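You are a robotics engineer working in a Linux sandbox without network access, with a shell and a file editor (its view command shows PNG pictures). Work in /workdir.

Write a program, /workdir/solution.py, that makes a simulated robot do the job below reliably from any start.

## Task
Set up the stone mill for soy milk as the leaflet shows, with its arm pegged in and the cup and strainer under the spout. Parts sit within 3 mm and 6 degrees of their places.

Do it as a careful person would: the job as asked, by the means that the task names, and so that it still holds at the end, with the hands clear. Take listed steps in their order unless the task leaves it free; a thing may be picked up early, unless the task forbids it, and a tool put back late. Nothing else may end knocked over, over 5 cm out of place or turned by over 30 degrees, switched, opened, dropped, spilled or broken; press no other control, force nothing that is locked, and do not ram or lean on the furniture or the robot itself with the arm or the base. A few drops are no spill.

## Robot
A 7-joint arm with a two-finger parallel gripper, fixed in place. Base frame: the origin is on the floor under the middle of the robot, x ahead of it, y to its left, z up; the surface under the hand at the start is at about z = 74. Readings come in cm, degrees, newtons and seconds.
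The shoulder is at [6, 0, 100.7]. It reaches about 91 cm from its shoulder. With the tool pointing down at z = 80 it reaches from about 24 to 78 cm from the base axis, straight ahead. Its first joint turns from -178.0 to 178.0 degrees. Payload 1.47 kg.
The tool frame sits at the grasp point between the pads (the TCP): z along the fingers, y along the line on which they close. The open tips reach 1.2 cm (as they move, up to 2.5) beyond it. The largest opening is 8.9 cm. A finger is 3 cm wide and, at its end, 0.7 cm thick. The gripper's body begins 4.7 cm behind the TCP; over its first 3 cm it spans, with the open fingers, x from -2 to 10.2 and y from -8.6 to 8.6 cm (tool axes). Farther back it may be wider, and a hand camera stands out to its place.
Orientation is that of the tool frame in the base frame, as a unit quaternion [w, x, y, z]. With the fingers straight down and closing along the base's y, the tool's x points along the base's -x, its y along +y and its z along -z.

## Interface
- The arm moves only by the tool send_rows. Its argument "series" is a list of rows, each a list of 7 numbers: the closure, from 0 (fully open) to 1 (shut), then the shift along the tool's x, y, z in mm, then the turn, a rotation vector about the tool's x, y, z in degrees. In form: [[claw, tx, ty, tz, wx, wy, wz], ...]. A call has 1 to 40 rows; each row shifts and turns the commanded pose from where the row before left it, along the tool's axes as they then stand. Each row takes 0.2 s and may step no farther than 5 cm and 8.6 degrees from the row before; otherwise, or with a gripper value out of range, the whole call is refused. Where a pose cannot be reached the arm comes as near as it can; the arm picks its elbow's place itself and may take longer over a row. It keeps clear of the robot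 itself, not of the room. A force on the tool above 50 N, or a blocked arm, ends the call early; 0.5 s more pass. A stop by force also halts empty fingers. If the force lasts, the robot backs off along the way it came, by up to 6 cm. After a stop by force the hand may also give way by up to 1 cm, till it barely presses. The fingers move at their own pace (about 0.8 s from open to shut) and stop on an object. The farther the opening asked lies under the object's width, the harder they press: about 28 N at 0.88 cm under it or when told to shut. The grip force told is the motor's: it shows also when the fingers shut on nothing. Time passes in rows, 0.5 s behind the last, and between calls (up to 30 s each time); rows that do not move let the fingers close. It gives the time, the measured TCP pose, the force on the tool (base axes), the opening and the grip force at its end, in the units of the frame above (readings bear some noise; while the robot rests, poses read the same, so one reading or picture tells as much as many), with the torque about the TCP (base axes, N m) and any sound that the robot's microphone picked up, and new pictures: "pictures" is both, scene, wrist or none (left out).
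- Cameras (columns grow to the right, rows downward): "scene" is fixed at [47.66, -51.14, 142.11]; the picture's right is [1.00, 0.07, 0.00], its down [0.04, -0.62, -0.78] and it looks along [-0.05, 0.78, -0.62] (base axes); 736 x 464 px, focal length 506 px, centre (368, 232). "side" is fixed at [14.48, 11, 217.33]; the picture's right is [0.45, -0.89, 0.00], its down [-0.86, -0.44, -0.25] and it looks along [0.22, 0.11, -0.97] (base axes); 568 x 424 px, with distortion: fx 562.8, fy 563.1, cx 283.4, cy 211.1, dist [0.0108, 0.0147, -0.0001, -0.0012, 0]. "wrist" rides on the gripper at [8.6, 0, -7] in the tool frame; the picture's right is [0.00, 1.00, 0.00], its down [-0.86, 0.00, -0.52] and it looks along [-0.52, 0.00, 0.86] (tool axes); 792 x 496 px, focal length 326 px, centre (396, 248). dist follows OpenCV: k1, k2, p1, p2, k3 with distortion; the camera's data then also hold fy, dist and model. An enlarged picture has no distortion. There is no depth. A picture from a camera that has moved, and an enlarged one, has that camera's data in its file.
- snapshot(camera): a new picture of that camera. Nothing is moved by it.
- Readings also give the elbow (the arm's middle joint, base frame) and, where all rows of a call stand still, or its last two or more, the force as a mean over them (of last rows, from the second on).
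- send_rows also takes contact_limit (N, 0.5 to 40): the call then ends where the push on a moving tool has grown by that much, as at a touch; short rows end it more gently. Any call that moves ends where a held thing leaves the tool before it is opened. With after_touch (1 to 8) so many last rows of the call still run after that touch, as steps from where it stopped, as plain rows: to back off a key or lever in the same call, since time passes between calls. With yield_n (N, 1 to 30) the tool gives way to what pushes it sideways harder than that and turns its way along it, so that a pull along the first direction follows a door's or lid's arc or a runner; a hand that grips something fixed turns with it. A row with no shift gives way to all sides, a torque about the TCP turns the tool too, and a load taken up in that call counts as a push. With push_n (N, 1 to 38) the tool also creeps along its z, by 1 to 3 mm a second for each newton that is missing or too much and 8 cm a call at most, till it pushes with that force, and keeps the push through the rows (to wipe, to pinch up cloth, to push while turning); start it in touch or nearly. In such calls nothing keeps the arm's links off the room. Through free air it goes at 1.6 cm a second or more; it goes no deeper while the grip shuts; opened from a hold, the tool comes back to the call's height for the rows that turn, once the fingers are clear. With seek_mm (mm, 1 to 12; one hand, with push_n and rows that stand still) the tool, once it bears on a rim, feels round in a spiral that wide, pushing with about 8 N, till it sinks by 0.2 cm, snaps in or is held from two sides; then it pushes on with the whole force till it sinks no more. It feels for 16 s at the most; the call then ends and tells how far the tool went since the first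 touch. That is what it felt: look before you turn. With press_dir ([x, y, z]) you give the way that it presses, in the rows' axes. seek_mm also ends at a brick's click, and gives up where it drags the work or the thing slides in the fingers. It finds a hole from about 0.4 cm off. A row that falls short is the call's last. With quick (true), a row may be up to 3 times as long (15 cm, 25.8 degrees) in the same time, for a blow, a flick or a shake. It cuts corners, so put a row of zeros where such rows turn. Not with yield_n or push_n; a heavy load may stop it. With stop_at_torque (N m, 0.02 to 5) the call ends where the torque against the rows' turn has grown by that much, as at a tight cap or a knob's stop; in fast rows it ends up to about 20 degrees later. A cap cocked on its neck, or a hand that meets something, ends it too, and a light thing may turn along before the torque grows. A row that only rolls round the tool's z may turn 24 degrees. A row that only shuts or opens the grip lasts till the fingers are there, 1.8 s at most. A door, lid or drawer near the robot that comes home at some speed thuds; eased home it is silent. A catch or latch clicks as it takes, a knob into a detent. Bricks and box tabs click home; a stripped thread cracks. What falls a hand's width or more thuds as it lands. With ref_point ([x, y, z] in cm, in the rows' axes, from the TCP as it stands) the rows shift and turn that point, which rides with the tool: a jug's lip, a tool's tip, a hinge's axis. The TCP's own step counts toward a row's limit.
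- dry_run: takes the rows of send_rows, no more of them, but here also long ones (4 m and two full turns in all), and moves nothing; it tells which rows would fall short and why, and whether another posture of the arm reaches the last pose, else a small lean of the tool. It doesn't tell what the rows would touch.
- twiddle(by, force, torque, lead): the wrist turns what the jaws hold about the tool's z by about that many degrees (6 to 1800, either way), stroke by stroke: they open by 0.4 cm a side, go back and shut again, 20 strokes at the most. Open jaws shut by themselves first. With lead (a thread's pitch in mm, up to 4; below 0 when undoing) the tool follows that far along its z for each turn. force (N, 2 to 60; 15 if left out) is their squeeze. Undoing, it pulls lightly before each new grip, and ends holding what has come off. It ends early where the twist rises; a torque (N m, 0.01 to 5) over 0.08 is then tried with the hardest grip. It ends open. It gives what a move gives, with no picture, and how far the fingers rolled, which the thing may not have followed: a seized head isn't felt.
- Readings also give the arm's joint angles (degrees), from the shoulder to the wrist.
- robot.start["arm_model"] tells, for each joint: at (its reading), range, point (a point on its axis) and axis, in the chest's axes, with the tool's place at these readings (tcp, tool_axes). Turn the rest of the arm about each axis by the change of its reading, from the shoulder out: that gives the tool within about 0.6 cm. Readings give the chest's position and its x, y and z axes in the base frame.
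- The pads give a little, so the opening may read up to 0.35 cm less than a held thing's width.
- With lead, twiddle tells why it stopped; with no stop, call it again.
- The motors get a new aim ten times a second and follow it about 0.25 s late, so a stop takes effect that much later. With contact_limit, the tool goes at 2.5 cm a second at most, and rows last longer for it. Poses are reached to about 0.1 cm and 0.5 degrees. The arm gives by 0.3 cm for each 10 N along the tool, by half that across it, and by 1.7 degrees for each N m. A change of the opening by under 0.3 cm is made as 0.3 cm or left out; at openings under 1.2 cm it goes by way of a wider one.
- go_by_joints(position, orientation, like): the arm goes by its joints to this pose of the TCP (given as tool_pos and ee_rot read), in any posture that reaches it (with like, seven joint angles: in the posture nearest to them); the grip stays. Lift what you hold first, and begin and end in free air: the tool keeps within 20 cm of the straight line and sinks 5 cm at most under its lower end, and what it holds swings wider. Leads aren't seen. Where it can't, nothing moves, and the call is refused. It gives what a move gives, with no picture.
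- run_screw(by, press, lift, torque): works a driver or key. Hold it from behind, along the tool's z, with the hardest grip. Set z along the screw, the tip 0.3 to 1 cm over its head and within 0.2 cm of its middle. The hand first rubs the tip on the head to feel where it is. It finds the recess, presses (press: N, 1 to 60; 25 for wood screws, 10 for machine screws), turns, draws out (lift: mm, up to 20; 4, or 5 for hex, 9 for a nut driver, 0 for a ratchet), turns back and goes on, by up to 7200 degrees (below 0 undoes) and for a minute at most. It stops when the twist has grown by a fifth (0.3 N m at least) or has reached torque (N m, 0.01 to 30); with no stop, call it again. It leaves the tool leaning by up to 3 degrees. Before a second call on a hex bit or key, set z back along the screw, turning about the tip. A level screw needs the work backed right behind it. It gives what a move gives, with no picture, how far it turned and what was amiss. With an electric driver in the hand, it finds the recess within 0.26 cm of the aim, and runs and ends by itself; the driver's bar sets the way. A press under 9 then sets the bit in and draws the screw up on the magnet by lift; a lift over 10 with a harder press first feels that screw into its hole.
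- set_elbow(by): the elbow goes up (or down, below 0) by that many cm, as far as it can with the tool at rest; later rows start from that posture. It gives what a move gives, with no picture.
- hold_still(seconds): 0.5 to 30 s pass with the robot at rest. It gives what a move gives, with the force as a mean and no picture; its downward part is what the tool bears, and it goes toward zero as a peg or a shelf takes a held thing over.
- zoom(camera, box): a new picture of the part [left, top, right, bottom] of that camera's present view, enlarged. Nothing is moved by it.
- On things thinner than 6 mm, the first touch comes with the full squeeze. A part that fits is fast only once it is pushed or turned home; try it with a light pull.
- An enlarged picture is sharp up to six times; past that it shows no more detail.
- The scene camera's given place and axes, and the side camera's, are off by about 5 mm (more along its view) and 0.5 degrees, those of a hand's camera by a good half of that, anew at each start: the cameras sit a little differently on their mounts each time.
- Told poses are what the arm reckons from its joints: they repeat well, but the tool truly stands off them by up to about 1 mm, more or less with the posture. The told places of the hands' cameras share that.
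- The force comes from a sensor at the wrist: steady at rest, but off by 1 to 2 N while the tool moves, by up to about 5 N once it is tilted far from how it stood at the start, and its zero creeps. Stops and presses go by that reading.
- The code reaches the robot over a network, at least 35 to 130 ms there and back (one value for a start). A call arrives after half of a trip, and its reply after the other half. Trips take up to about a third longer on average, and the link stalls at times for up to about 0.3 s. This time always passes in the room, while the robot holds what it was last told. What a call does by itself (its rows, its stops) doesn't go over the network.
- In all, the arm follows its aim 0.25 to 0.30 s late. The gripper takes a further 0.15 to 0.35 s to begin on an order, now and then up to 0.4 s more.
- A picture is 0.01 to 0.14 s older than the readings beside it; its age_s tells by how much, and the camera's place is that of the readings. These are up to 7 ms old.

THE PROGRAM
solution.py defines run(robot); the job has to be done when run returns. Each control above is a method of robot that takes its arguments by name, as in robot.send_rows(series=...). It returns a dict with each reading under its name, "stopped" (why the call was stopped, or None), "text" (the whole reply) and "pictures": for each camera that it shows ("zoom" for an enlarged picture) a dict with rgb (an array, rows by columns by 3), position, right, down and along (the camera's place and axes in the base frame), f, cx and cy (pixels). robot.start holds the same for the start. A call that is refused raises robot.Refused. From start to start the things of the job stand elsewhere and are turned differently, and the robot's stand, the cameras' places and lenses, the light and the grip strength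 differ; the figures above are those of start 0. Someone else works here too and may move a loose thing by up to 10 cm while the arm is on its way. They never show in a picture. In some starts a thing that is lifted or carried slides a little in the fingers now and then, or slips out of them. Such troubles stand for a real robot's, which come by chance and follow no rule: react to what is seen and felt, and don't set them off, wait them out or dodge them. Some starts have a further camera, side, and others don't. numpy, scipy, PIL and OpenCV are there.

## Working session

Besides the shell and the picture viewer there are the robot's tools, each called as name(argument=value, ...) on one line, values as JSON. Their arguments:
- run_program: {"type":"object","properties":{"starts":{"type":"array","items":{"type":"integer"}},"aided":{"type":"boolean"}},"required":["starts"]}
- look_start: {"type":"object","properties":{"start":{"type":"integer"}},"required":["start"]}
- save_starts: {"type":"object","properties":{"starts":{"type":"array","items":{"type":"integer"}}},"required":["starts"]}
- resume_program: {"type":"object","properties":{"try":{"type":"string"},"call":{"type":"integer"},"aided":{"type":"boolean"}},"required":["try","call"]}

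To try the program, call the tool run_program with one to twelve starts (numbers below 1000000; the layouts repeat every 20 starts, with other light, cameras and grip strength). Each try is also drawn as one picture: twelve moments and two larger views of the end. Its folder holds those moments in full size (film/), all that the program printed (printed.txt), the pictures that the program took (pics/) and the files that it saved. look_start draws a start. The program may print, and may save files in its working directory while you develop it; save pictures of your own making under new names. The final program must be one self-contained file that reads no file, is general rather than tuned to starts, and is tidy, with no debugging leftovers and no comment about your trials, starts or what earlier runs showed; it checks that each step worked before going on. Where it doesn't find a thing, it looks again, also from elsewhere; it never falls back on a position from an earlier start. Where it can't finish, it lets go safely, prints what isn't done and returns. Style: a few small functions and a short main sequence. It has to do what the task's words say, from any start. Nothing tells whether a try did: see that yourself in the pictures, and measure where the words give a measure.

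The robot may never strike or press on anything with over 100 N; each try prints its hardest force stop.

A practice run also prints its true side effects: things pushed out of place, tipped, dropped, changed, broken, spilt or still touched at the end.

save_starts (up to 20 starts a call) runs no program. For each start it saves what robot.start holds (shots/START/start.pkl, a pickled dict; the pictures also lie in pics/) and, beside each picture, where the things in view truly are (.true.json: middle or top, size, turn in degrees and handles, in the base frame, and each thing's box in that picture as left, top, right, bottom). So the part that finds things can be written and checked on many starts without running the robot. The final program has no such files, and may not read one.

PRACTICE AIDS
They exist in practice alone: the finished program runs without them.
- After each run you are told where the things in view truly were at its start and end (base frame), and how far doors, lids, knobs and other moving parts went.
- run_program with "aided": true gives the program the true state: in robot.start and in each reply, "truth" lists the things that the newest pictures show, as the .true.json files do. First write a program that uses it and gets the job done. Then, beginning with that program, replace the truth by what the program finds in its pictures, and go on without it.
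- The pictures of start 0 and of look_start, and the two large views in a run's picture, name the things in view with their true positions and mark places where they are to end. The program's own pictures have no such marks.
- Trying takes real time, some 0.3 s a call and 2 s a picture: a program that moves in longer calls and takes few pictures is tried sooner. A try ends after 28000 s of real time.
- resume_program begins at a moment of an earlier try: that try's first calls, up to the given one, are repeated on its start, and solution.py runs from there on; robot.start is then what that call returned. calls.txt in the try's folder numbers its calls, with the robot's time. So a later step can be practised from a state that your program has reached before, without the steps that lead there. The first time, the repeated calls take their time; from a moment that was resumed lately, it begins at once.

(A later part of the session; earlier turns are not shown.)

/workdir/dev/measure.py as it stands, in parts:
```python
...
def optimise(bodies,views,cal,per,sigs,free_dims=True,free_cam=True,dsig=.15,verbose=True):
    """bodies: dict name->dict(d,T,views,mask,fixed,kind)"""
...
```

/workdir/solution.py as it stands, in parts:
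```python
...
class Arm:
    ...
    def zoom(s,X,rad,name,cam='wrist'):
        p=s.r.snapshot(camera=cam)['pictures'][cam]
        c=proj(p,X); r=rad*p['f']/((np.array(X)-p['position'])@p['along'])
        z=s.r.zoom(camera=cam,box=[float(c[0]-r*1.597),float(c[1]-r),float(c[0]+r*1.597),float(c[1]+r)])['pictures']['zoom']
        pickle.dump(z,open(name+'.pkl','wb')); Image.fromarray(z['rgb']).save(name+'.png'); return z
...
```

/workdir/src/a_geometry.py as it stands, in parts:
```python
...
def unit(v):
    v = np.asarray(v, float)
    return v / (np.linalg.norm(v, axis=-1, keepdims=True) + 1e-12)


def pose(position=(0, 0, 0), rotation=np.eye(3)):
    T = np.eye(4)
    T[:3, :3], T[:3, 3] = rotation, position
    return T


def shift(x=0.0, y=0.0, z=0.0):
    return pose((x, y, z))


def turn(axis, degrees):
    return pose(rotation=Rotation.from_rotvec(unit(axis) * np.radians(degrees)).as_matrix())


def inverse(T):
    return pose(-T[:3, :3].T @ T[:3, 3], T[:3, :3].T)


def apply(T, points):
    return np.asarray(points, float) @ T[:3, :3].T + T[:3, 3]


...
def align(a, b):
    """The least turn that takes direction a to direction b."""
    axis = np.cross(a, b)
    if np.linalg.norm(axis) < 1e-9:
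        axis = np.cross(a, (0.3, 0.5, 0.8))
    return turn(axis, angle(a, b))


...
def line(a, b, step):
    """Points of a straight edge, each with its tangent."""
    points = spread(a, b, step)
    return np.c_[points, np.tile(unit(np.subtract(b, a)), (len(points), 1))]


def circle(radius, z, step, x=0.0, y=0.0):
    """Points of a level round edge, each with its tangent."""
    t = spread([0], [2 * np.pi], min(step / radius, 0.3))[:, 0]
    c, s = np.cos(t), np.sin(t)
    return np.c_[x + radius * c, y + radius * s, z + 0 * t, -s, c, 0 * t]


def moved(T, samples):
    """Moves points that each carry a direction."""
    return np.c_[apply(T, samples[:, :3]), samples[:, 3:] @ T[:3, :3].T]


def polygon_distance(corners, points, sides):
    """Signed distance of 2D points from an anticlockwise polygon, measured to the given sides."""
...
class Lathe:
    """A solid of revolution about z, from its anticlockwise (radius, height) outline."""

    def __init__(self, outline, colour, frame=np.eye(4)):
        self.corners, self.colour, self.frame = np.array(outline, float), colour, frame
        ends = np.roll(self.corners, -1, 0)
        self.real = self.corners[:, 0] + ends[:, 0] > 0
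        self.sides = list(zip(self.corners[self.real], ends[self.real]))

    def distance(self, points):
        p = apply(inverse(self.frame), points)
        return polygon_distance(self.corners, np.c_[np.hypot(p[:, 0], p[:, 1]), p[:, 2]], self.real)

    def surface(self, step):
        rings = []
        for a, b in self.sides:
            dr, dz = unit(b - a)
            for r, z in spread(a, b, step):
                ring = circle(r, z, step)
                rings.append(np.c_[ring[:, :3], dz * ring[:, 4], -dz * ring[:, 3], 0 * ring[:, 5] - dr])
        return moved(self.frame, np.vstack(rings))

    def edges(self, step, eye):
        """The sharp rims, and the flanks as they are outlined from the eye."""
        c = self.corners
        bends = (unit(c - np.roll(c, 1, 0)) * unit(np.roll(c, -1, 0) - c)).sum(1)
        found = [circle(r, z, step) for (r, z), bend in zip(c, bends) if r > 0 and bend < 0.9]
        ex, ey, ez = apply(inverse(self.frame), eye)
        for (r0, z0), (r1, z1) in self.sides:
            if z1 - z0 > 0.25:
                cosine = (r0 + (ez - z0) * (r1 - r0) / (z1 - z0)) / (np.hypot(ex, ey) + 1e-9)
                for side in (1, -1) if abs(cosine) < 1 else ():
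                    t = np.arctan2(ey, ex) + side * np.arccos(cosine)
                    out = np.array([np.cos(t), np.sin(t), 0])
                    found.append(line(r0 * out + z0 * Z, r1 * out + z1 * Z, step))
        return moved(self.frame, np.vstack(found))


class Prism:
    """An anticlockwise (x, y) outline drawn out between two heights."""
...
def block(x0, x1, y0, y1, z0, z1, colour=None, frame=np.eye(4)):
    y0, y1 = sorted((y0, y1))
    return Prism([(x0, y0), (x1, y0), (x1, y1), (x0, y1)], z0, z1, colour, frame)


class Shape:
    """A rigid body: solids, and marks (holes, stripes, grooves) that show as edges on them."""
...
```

View /tmp/b.png

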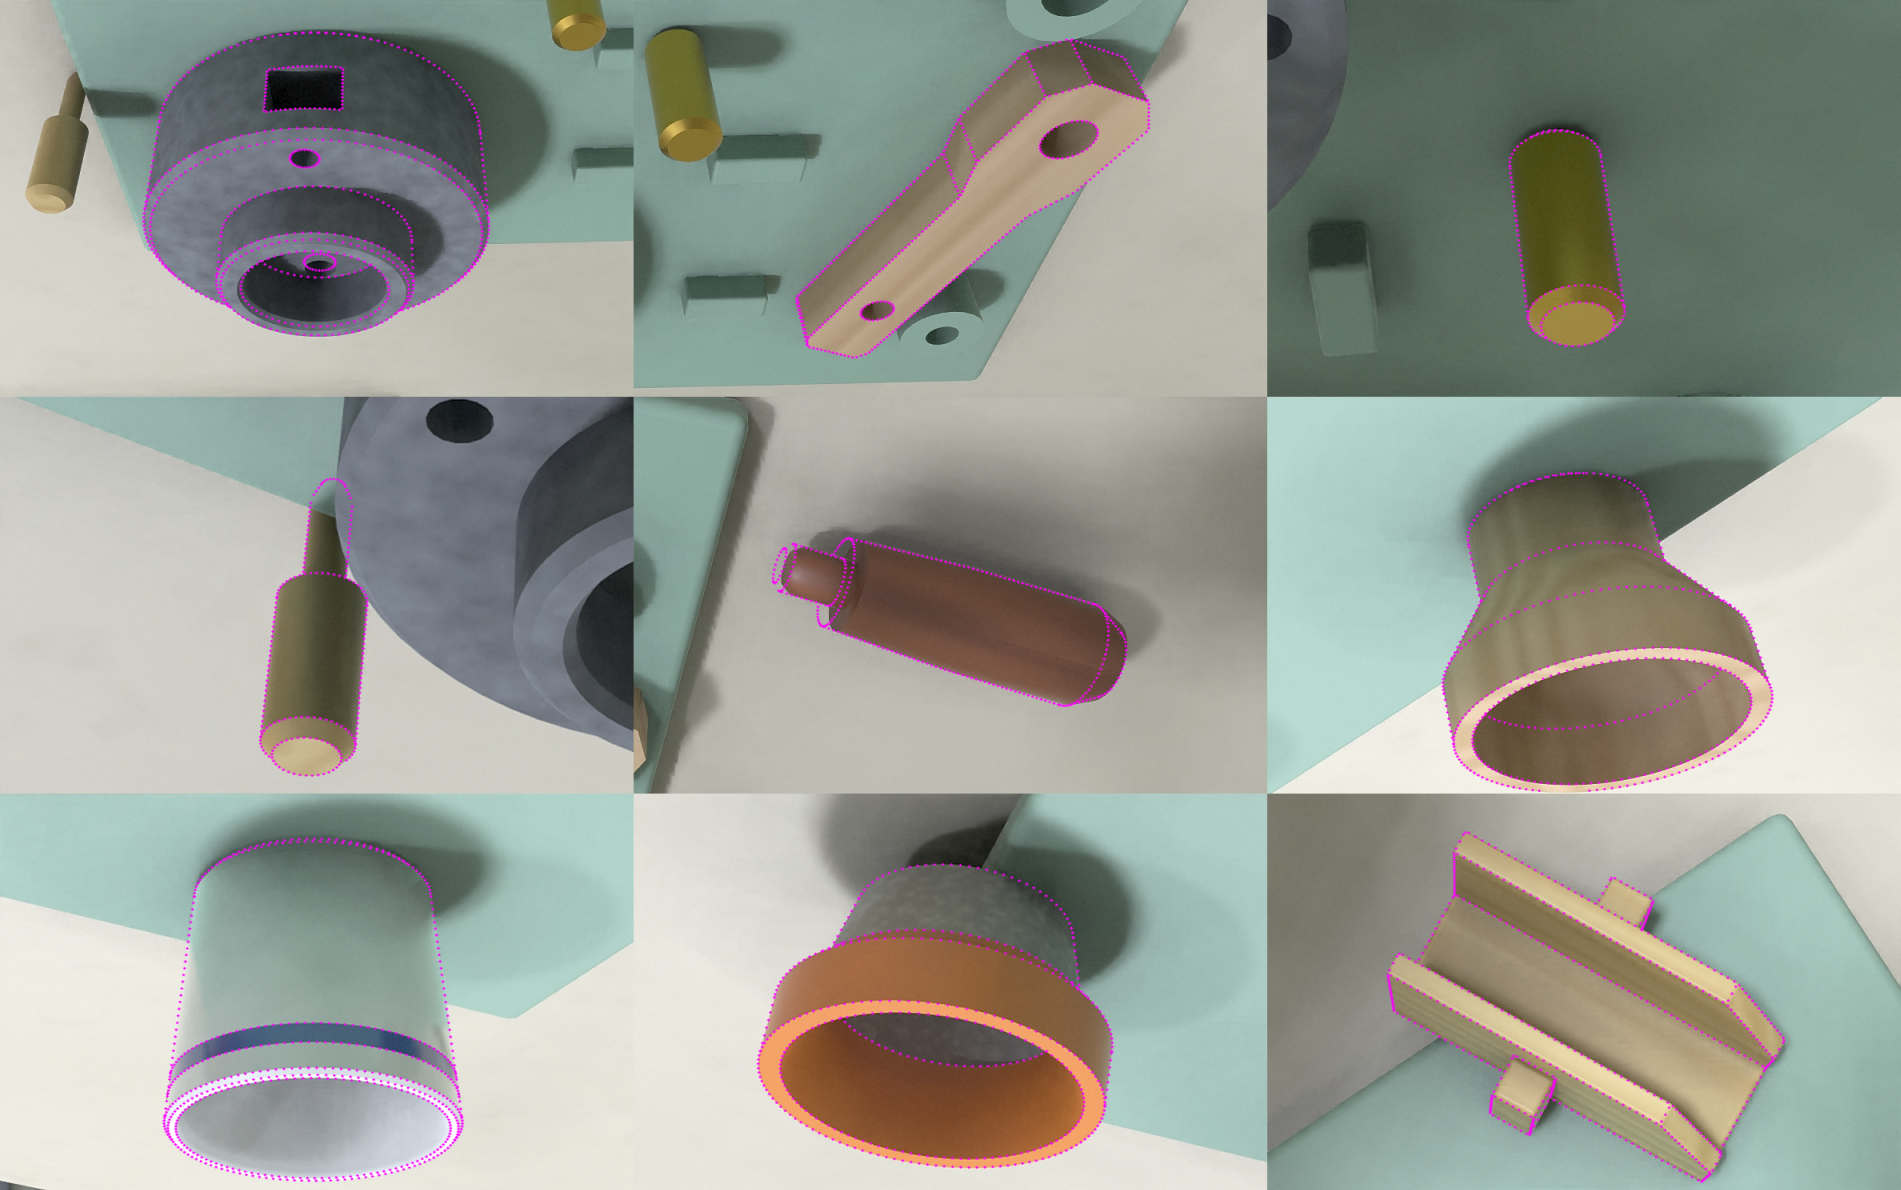

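View /tmp/a.png

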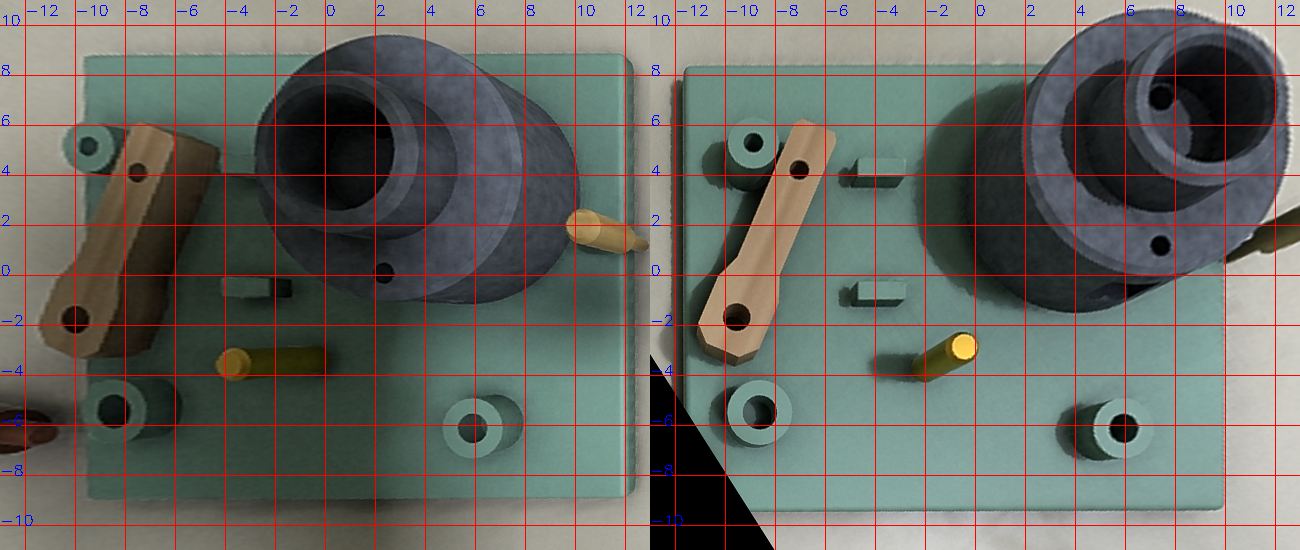

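```bash
cd /workdir
cat > src/b_models.py <<'E'


# ---------------------------------------------------------------- the things of the job

TABLE = 74.0
ON_EDGE = turn(X, 90)
MOUNT = pose((8.6, 0, -7), np.array([(0, 1, 0), (-0.8554, 0, -0.518), (-0.518, 0, 0.8554)]).T)


def basin_shape():
    bowl = [(0, 7.7), (8.1, 7.7), (8.5, 8.1), (8.5, 9), (4.7, 9), (4.7, 11.7), (4.6, 11.8), (0.73, 11.8),
            (0.65, 11.72), (0.65, 10.3), (0, 10.3)]
    rim = [(7.4, 9), (8.5, 9), (8.5, 10.3), (8.3, 10.5), (7.6, 10.5), (7.4, 10.3)]
    ring = [(2.6, 1.6), (3.3, 1.6), (3.3, 2.3), (2.8, 2.3)]
    posts = [block(a, b, side * 1.4, side * 2.14, 9, 10.43, "granite")
             for a, b in ((7.21, 8.54), (9.56, 10.39)) for side in (1, -1)]
    return Shape([Lathe(bowl, "granite"), Lathe(rim, "granite", gap=1.4), Lathe(ring, "rosewood", shift(13.8)),
                  block(7.21, 10.39, -2.14, 2.14, 7.7, 9, "granite"), *posts,
                  block(-8.72, 17.42, -6.97, 6.97, 0, 1.6, "rosewood")], step=0.4)


def stone_shape():
    outline = [(0, 0), (4.5, 0), (4.7, 0.2), (4.7, 3.4), (4.5, 3.6), (2.6, 3.6), (2.6, 4.98), (2.48, 5.1),
               (1.95, 5.1), (1.95, 3.55), (0, 3.55)]
    mouth = [line((4.6, y, 1.39), (4.6, y, 2.78), 0.1) for y in (-0.955, 0.955)]
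    for z in 1.39, 2.78:
        rim = circle(4.7, z, 0.1)
        mouth.append(rim[rim[:, 0] > 4.6])
    holes = [circle(0.36, 3.6, 0.08, 3.75), circle(0.445, 3.55, 0.1, -1.13)]
    return Shape([Lathe(outline, "slate")], mouth + holes)


def arm_shape():
    half = [(0, 0.7), (0.3, 0.9), (6, 0.9), (7, 1.3), (9, 1.3), (9.6, 0.7)]
    holes = [circle(r, z, 0.1, x) for x, r in ((1.9, 0.39), (8.2, 0.55)) for z in (-0.655, 0.655)]
    return Shape([Prism([(x, -y) for x, y in half] + half[::-1], -0.655, 0.655, "beech")], holes, 0.15)


def spout_shape():
    wall = [(-2.75, 0), (3.43, 0), (3.43, 1.04), (2.24, 2.45), (-2.75, 2.45)]
    walls = [Prism(wall, low, low + 0.38, "bamboo", ON_EDGE) for low in (-1.29, 0.91)]
    lugs = [block(-0.39, 0.39, side * 1.29, side * 2.04, 0, 1.7, "bamboo") for side in (1, -1)]
    return Shape(walls + lugs + [block(-2.75, 3.43, -0.91, 0.91, 0, 0.35, "bamboo")], step=0.15)


def turned_shape(outline, colour, step, marks=()):
    return Shape([Lathe(outline, colour)], marks, step)


SHAPES = {
    "basin": basin_shape(),
    "stone": stone_shape(),
    "arm": arm_shape(),
    "spout": spout_shape(),
    "pivot": turned_shape([(0, 0), (0.45, 0), (0.6, 0.15), (0.6, 2.65), (0.45, 2.8), (0, 2.8)], "brass", 0.1),
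    "peg": turned_shape([(0, 0), (0.16, 0), (0.3, 0.3), (0.3, 2), (0.62, 2), (0.62, 4.3), (0.45, 4.5), (0, 4.5)],
                        "bamboo", 0.1),
    "handle": turned_shape([(0, 0), (0.35, 0), (0.5, 0.15), (0.5, 1.2), (0.9, 1.2), (1.06, 3.8), (1.1, 6.65),
                            (0.73, 7.3), (0, 7.3)], "red", 0.12),
    "hopper": turned_shape([(1.4, 0), (1.6, 0), (1.83, 0.18), (1.83, 1.9), (2.9, 3.67), (2.9, 4.93), (2.54, 4.93),
                            (2.54, 3.7), (1.4, 1.9)], "beech", 0.2),
    "cup": turned_shape([(0, 0), (2.35, 0), (2.49, 0.15), (2.9, 5.1), (2.82, 5.2), (2.67, 5.2), (2.2, 0.4), (0, 0.4)],
                        "china", 0.2, [circle(2.83, 4.19, 0.2), circle(2.86, 4.58, 0.2)]),
    "strainer": Shape([Lathe([(2.1, 1.72), (2.47, 1.75), (2.9, 2.2), (2.9, 3.4), (2.55, 3.4)], "orange"),
                       Lathe([(0, 0), (1.95, 0), (2.34, 1.75), (2.1, 1.72), (1.85, 0.18), (0, 0.18)], "mesh")],
                      step=0.2),
}
E
python3 - <<'E'
s=open('/workdir/src/a_geometry.py').read()
s=s.replace('''    """A solid of revolution about z, from its anticlockwise (radius, height) outline."""

    def __init__(self, outline, colour, frame=np.eye(4)):
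        self.corners, self.colour, self.frame = np.array(outline, float), colour, frame
''','''    """A solid of revolution about z, from its anticlockwise (radius, height) outline.

    With gap, a slot of that half width is cut out of it along +x."""

    def __init__(self, outline, colour, frame=np.eye(4), gap=None):
        self.corners, self.colour, self.frame, self.gap = np.array(outline, float), colour, frame, gap
''')
s=s.replace('''        return polygon_distance(self.corners, np.c_[np.hypot(p[:, 0], p[:, 1]), p[:, 2]], self.real)
''','''        whole = polygon_distance(self.corners, np.c_[np.hypot(p[:, 0], p[:, 1]), p[:, 2]], self.real)
        return np.maximum(whole, self.in_gap(p)) if self.gap else whole

    def in_gap(self, p):
        return np.minimum(self.gap - abs(p[:, 1]), p[:, 0])

    def placed(self, samples):
        samples = np.vstack(samples)
        return moved(self.frame, samples[self.in_gap(samples) < 0] if self.gap else samples)
''')
s=s.replace("        return moved(self.frame, np.vstack(rings))","        return self.placed(rings)")
s=s.replace('''r1 * out + z1 * Z, step))
        return moved(self.frame, np.vstack(found))''','''r1 * out + z1 * Z, step))
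        return self.placed(found)''')
open('/workdir/src/a_geometry.py','w').write(s)
E
cat > src/d_arm.py <<'E'


# ---------------------------------------------------------------- the arm's joints

class Arm:
    """Kinematics for planning; every method takes many postures (in radians) at once."""

    def __init__(self, start):
        model = start["arm_model"]
        chest = pose(start["chest position"], np.transpose(start["chest axes"]))
        self.at = np.radians(model["at"])
        self.low, self.high = np.radians(model["range"]).T
        self.points, self.axes = apply(chest, model["point"]), unit(model["axis"] @ chest[:3, :3].T)
        self.tool = chest @ pose(model["tcp"], Rotation.from_matrix(np.transpose(model["tool_axes"])).as_matrix())
        self.shoulder = self.points[0]

    def chain(self, postures):
        """The joints' points and axes, and the tool's pose."""
        T = np.tile(np.eye(4), (len(postures), 1, 1))
        points, axes = [], []
        for point, axis, change in zip(self.points, self.axes, (postures - self.at).T):
            points.append(T[:, :3, :3] @ point + T[:, :3, 3])
            axes.append(T[:, :3, :3] @ axis)
            joint = np.tile(np.eye(4), (len(postures), 1, 1))
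            joint[:, :3, :3] = Rotation.from_rotvec(np.outer(change, axis)).as_matrix()
            joint[:, :3, 3] = point - joint[:, :3, :3] @ point
            T = T @ joint
        return np.stack(points, 1), np.stack(axes, 1), T @ self.tool

    def solve(self, targets, postures, rounds=30):
        """Postures near the given ones that reach the targets with the elbow up, and how awkward each is."""
        for left in range(rounds, -1, -1):
            points, axes, tool = self.chain(postures)
            miss = np.c_[(targets[:, :3, 3] - tool[:, :3, 3]) / 30,
                         Rotation.from_matrix(targets[:, :3, :3] @ tool[:, :3, :3].transpose(0, 2, 1)).as_rotvec()]
            J = np.concatenate([np.cross(axes, tool[:, None, :3, 3] - points) / 30, axes], 2).transpose(0, 2, 1)
            if left:
                inverted = np.linalg.solve(J @ J.transpose(0, 2, 1) + 1e-3 * np.eye(6), J).transpose(0, 2, 1)
                ease = np.clip(postures, self.low + 0.5, self.high - 0.5) - postures
                ease[:, 2] -= 0.3 * postures[:, 2]
                ease *= 0.5 * (left > 6)
                step = ease + (inverted @ (miss - (J @ ease[..., None])[..., 0])[..., None])[..., 0]
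                step /= np.maximum(1, abs(step).max(1, keepdims=True) / 0.5)
                postures = np.clip(postures + step, self.low + 0.1, self.high - 0.1)
        room = np.minimum(postures - self.low, self.high - postures).min(1)
        agility = np.linalg.svd(J, compute_uv=False)[:, -1]
        awkward = 4 * np.maximum(0.45 - room, 0) + 12 * np.maximum(0.2 - agility, 0) + 0.5 * postures[:, 2] ** 2
        return postures, np.where(abs(miss).max(1) < 0.003, awkward, np.inf)

    def postures(self, target):
        """All the sound postures found for one tool pose, and how awkward each is."""
        heading = np.arctan2(*(target[:2, 3] - self.shoulder[:2])[::-1])
        seeds = np.array([(heading, 0.3, 0, 1.6, twist, bend, roll)
                          for twist, bend in ((0, 1.4), (0, -0.7), (1.6, 1.2), (-1.6, 1.2)) for roll in (-2, 0, 2)])
        found, awkward = self.solve(np.tile(target, (len(seeds), 1, 1)), seeds)
        return found[np.isfinite(awkward)], awkward[np.isfinite(awkward)]
E
cat > dev/collect_main.py <<'E'

import pickle, time
def told(r):
    w,x,y,z=r['ee_rot']; return pose(r['tool_pos'],Rotation.from_quat([x,y,z,w]).as_matrix())
def downward(heading):
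    """tool vertical, camera looking along heading"""
    return turn(Z,heading)@pose(rotation=np.diag([-1.,1,-1]))
def run(robot):
    arm=Arm(robot.start); last=[robot.start]; out=[]
    W=robot.start['pictures']['wrist']
    def go(T):
        q,a=arm.postures(T); now=np.radians(last[0]['joint angles'])
        if not len(q): print('no ik'); return False
        k=np.argmin(a+.3*abs(q-now).max(1)); x,y,z,w=Rotation.from_matrix(T[:3,:3]).as_quat()
        t0=time.time()
        try: last[0]=robot.go_by_joints(position=T[:3,3].tolist(),orientation=[w,x,y,z],like=np.degrees(q[k]).tolist())
        except robot.Refused as e: print('refused',e,np.degrees(now).round(),np.degrees(q[k]).round()); return False
        print(np.degrees(q[k]).round(),last[0]['joint angles'],round(a[k],2),last[0]['clock'],round(time.time()-t0,1),last[0]['stopped']); return True
    def shot(tag,c=None,r=0):
        if c is None: box=[0,0,792,496]
        else:
            pts=np.array(c)+circle(r,0,3)[:,:3]; p=apply(inverse(told(last[0])@MOUNT),pts); uv=[396,248]+W['f']*p[:,:2]/p[:,2:]
            box=np.clip(np.r_[uv.min(0),uv.max(0)],0,[792,496,792,496]).tolist()
        z=robot.zoom(camera='wrist',box=box)['pictures']['zoom']
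        rd={k:v for k,v in last[0].items() if k not in('pictures','truth')}
        out.append((tag,z,rd))
    sh=arm.shoulder
    h0=np.degrees(np.arctan2(*(np.array(robot.start['tool_pos'][:2])-sh[:2])[::-1]))
    for h in sorted((-25,25,75),reverse=h0>25):
        if go(shift(*sh[:2],116)@turn(Z,h)@shift(36)@downward(0)@turn(Y,-0)): shot('over')
    T={t['name']:np.array(t['centre']) for t in robot.start['truth']}
    L=np.mean([T[n] for n in('brass pivot','top millstone','mill arm','locking peg','mill handle')],0); R=np.mean([T[n] for n in('bean hopper','soy milk cup','pulp strainer','bamboo spout')],0)
    B=T['stone mill basin'].copy(); L[2]=R[2]=75; B[2]=80
    def view(c,off,dist,z,shots):
        h=np.degrees(np.arctan2(*(c[:2]-sh[:2])[::-1]))+off
        if go(shift(c[0],c[1],z)@turn(Z,h)@shift(-dist)@downward(0)):
            for s in shots: shot(*s)
    seq=[(L,-40,12,108,[('left',L,19)]),(L,40,12,108,[('left',L,19)]),(B,-95,4,104,[('basin',B,15),('full',)]),(B,0,6,104,[('basin',B,15)]),(B,95,4,104,[('basin',B,15),('full',)]),(R,-40,12,108,[('right',R,19)]),(R,40,12,108,[('right',R,19)])]
    for s in (seq if h0<=25 else seq[::-1]): view(*s)
    pickle.dump((out,robot.start['truth']),open('survey.pkl','wb'))
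E
cat src/a_geometry.py src/b_models.py src/d_arm.py dev/collect_main.py > solution.py
cat > dev/t5.py <<'E'
import pickle,time,runpy,numpy as np
G=runpy.run_path('solution.py'); globals().update(G)
s=pickle.load(open('shots/0/start.pkl','rb')); arm=Arm(s)
for r in (25,30,40,50,60,68,70,72,74):
  for h in (0,90,170):
    t=time.time(); q,a=arm.postures(shift(6+r,0,77)@downward(h)); print(r,h,len(q),(np.degrees(q[a.argmin()]).round(),a.min().round(2)) if len(q) else '',round(time.time()-t,3))
E
python3 dev/t5.py
```

```text
25 0 8 (array([-23., -17.,  30., 173.,  21.,  24., 166.]), np.float64(1.34)) 0.011
25 90 9 (array([  0., -16.,  -0., 173.,  -0.,  23.,  90.]), np.float64(1.25)) 0.01
25 170 12 (array([ -0., -16.,   0., 173.,   0.,  23.,  10.]), np.float64(1.25)) 0.01
30 0 5 (array([  24.,   19.,  -30.,  133., -162.,  -32.,  -19.]), np.float64(1.06)) 0.01
30 90 10 (array([  0.,  -6.,  -0., 164.,  -0.,  22.,  90.]), np.float64(0.58)) 0.01
30 170 12 (array([ -0.,  -6.,   0., 164.,   0.,  22.,  10.]), np.float64(0.58)) 0.01
40 0 3 (array([  20.,   34.,  -28.,  110., -157.,  -42.,  -21.]), np.float64(0.66)) 0.01
40 90 10 (array([ -0.,   9.,   0., 144.,  -0.,  27.,  90.]), np.float64(0.0)) 0.01
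40 170 12 (array([  0.,   9.,  -0., 144.,   0.,  27.,  10.]), np.float64(0.0)) 0.01
50 0 12 (array([  15.,   51.,  -27.,   79., -155.,  -55.,  -18.]), np.float64(0.5)) 0.01
50 90 10 (array([ -1.,  24.,   1., 122.,  -0.,  35.,  90.]), np.float64(0.0)) 0.01
50 170 12 (array([  0.,  24.,  -0., 122.,   0.,  35.,  10.]), np.float64(0.0)) 0.01
60 0 9 (array([ -25.,   44.,   31.,   94.,  -28.,   50., -163.]), np.float64(1.11)) 0.01
60 90 7 (array([-1., 39.,  1., 95., -1., 46., 90.]), np.float64(0.0)) 0.01
60 170 9 (array([ 0., 39., -0., 95.,  0., 46., 10.]), np.float64(0.0)) 0.01
68 0 7 (array([ -17.,   60.,   29.,   65.,  -29.,   62., -167.]), np.float64(1.37)) 0.011
68 90 7 (array([-0., 56.,  1., 66., -1., 59., 90.]), np.float64(0.0)) 0.01
68 170 9 (array([ 0., 56., -0., 66.,  0., 59., 10.]), np.float64(0.0)) 0.01
70 0 2 (array([ -14.,   65.,   28.,   54.,  -28.,   67., -169.]), np.float64(1.81)) 0.01
70 90 6 (array([-0., 62.,  1., 55., -1., 64., 90.]), np.float64(0.3)) 0.01
70 170 9 (array([ 0., 62., -0., 55.,  0., 64., 10.]), np.float64(0.29)) 0.01
72 0 0  0.01
72 90 7 (array([-0., 72.,  1., 37., -1., 72., 90.]), np.float64(1.46)) 0.01
72 170 10 (array([ 0., 72., -0., 37.,  0., 72., 10.]), np.float64(1.45)) 0.01
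74 0 0  0.01
74 90 0  0.01
74 170 0  0.01
```

```bash
cd /workdir; python3 - <<'E'
s=open('src/d_arm.py').read()
s=s.replace('''        awkward = 4 * np.maximum(0.45 - room, 0) + 12 * np.maximum(0.2 - agility, 0) + 0.5 * postures[:, 2] ** 2
''','''        awkward = (4 * np.maximum(0.45 - room, 0) + 12 * np.maximum(0.2 - agility, 0) + 0.5 * postures[:, 2] ** 2
                   + 2 * np.maximum(abs(postures[:, 4]) - 1.8, 0))
''')
s=s.replace('''    def postures(self, target):
        """All the sound postures found for one tool pose, and how awkward each is."""
        heading = np.arctan2(*(target[:2, 3] - self.shoulder[:2])[::-1])
        seeds = np.array([(heading, 0.3, 0, 1.6, twist, bend, roll)
                          for twist, bend in ((0, 1.4), (0, -0.7), (1.6, 1.2), (-1.6, 1.2)) for roll in (-2, 0, 2)])
        found, awkward = self.solve(np.tile(target, (len(seeds), 1, 1)), seeds)
        return found[np.isfinite(awkward)], awkward[np.isfinite(awkward)]
''','''    def reach(self, targets, near):
        """The best posture for each target and its cost, which counts the way from the posture near."""
        wrists = [(twist, bend, roll) for twist, bend in ((0, 1.2), (0, -0.7), (1.5, 1), (-1.5, 1)) for roll in (-1.7, 1.7)]
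        headings = np.arctan2(*(targets[:, :2, 3] - self.shoulder[:2]).T[::-1])
        seeds = np.array([(heading, 0.3, 0, 1.8, *wrist) for heading in headings for wrist in wrists])
        found, cost = self.solve(np.repeat(targets, len(wrists), 0), seeds)
        cost = (cost + 0.08 * abs(found - near).sum(1)).reshape(len(targets), -1)
        return found[cost.argmin(1) + len(wrists) * np.arange(len(targets))], cost.min(1)
''')
open('src/d_arm.py','w').write(s)
E
cat > dev/collect_main.py <<'E'

import pickle, time
def told(r):
    w,x,y,z=r['ee_rot']; return pose(r['tool_pos'],Rotation.from_quat([x,y,z,w]).as_matrix())
def gaze(target,eye,roll):
    return pose(eye)@align(-Z,np.subtract(target,eye))@turn(Z,roll)@turn(X,180)@turn(X,-14)@inverse(MOUNT)
def run(robot):
    arm=Arm(robot.start); last=[robot.start]; out=[]
    W=robot.start['pictures']['wrist']
    def go(Ts):
        now=np.radians(last[0]['joint angles']); q,a=arm.reach(np.array(Ts),now)
        for k in np.argsort(a)[:3]:
            if not np.isfinite(a[k]): print('no ik'); return False
            T=Ts[k]; x,y,z,w=Rotation.from_matrix(T[:3,:3]).as_quat(); t0=time.time()
            try: last[0]=robot.go_by_joints(position=T[:3,3].tolist(),orientation=[w,x,y,z],like=np.degrees(q[k]).tolist())
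            except robot.Refused as e: print('refused',e,np.degrees(now).round(),np.degrees(q[k]).round()); continue
            print(T[:3,3].round(),np.degrees(q[k]).round(),last[0]['joint angles'],round(a[k],2),last[0]['clock'],round(time.time()-t0,1),last[0]['stopped']); return True
    def shot(tag,c=None,r=0):
        if c is None: box=[0,0,792,496]
        else:
            pts=np.array(c)+circle(r,0,3)[:,:3]; p=apply(inverse(told(last[0])@MOUNT),pts); uv=[396,248]+W['f']*p[:,:2]/p[:,2:]
            box=np.clip(np.r_[uv.min(0),uv.max(0)],0,[792,496,792,496]).tolist()
        z=robot.zoom(camera='wrist',box=box)['pictures']['zoom']
        rd={k:v for k,v in last[0].items() if k not in('pictures','truth')}
        out.append((tag,z,rd))
    sh=arm.shoulder
    h0=np.degrees(np.arctan2(*(np.array(robot.start['tool_pos'][:2])-sh[:2])[::-1]))
    for h in sorted((-25,25,75),reverse=h0>25):
        F=shift(*sh[:2])@turn(Z,h)
        if go([gaze(apply(F,(60,0,75)),apply(F,(50,0,128)),h-90)]): shot('over')
    T={t['name']:np.array(t['centre']) for t in robot.start['truth']}
    L=np.mean([T[n] for n in('brass pivot','top millstone','mill arm','locking peg','mill handle')],0); R=np.mean([T[n] for n in('bean hopper','soy milk cup','pulp strainer','bamboo spout')],0)
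    B=T['stone mill basin'].copy(); L[2]=R[2]=75; B[2]=80
    def view(c,off,rolls,shots):
        h=np.degrees(np.arctan2(*(c[:2]-sh[:2])[::-1])); eye=apply(shift(*c)@turn(Z,h),off)
        if go([gaze(c,eye,h-90+r) for r in rolls]):
            for s in shots: shot(*s)
    al=range(-150,151,30)
    seq=[(L,(-7,14,41),(-30,0,30),[('left',L,19)]),(L,(-7,-14,41),(-30,0,30),[('left',L,19)]),(B,(-3,12,34),(80,100),[('basin',B,15),('full',)]),(B,(-3,0,34),(0,),[('basin',B,15),('full',)]),(B,(-3,-12,34),(-80,-100),[('basin',B,15),('full',)]),(R,(-7,14,41),(-30,0,30),[('right',R,19)]),(R,(-7,-14,41),(-30,0,30),[('right',R,19)])]
    for s in (seq if h0<=25 else seq[::-1]): view(*s)
    pickle.dump((out,robot.start['truth']),open('survey.pkl','wb'))
E
cat src/a_geometry.py src/b_models.py src/d_arm.py dev/collect_main.py > solution.py
cat > dev/t5.py <<'E'
import pickle,time,runpy,numpy as np
G=runpy.run_path('solution.py'); globals().update(G)
print(gaze((60,0,75),(50,0,128),-90).round(2))
E
python3 dev/t5.py
```

```text
[[  0.88   0.     0.47  45.67]
 [  0.    -1.     0.    -0.  ]
 [  0.47   0.    -0.88 117.79]
 [  0.     0.     0.     1.  ]]
```

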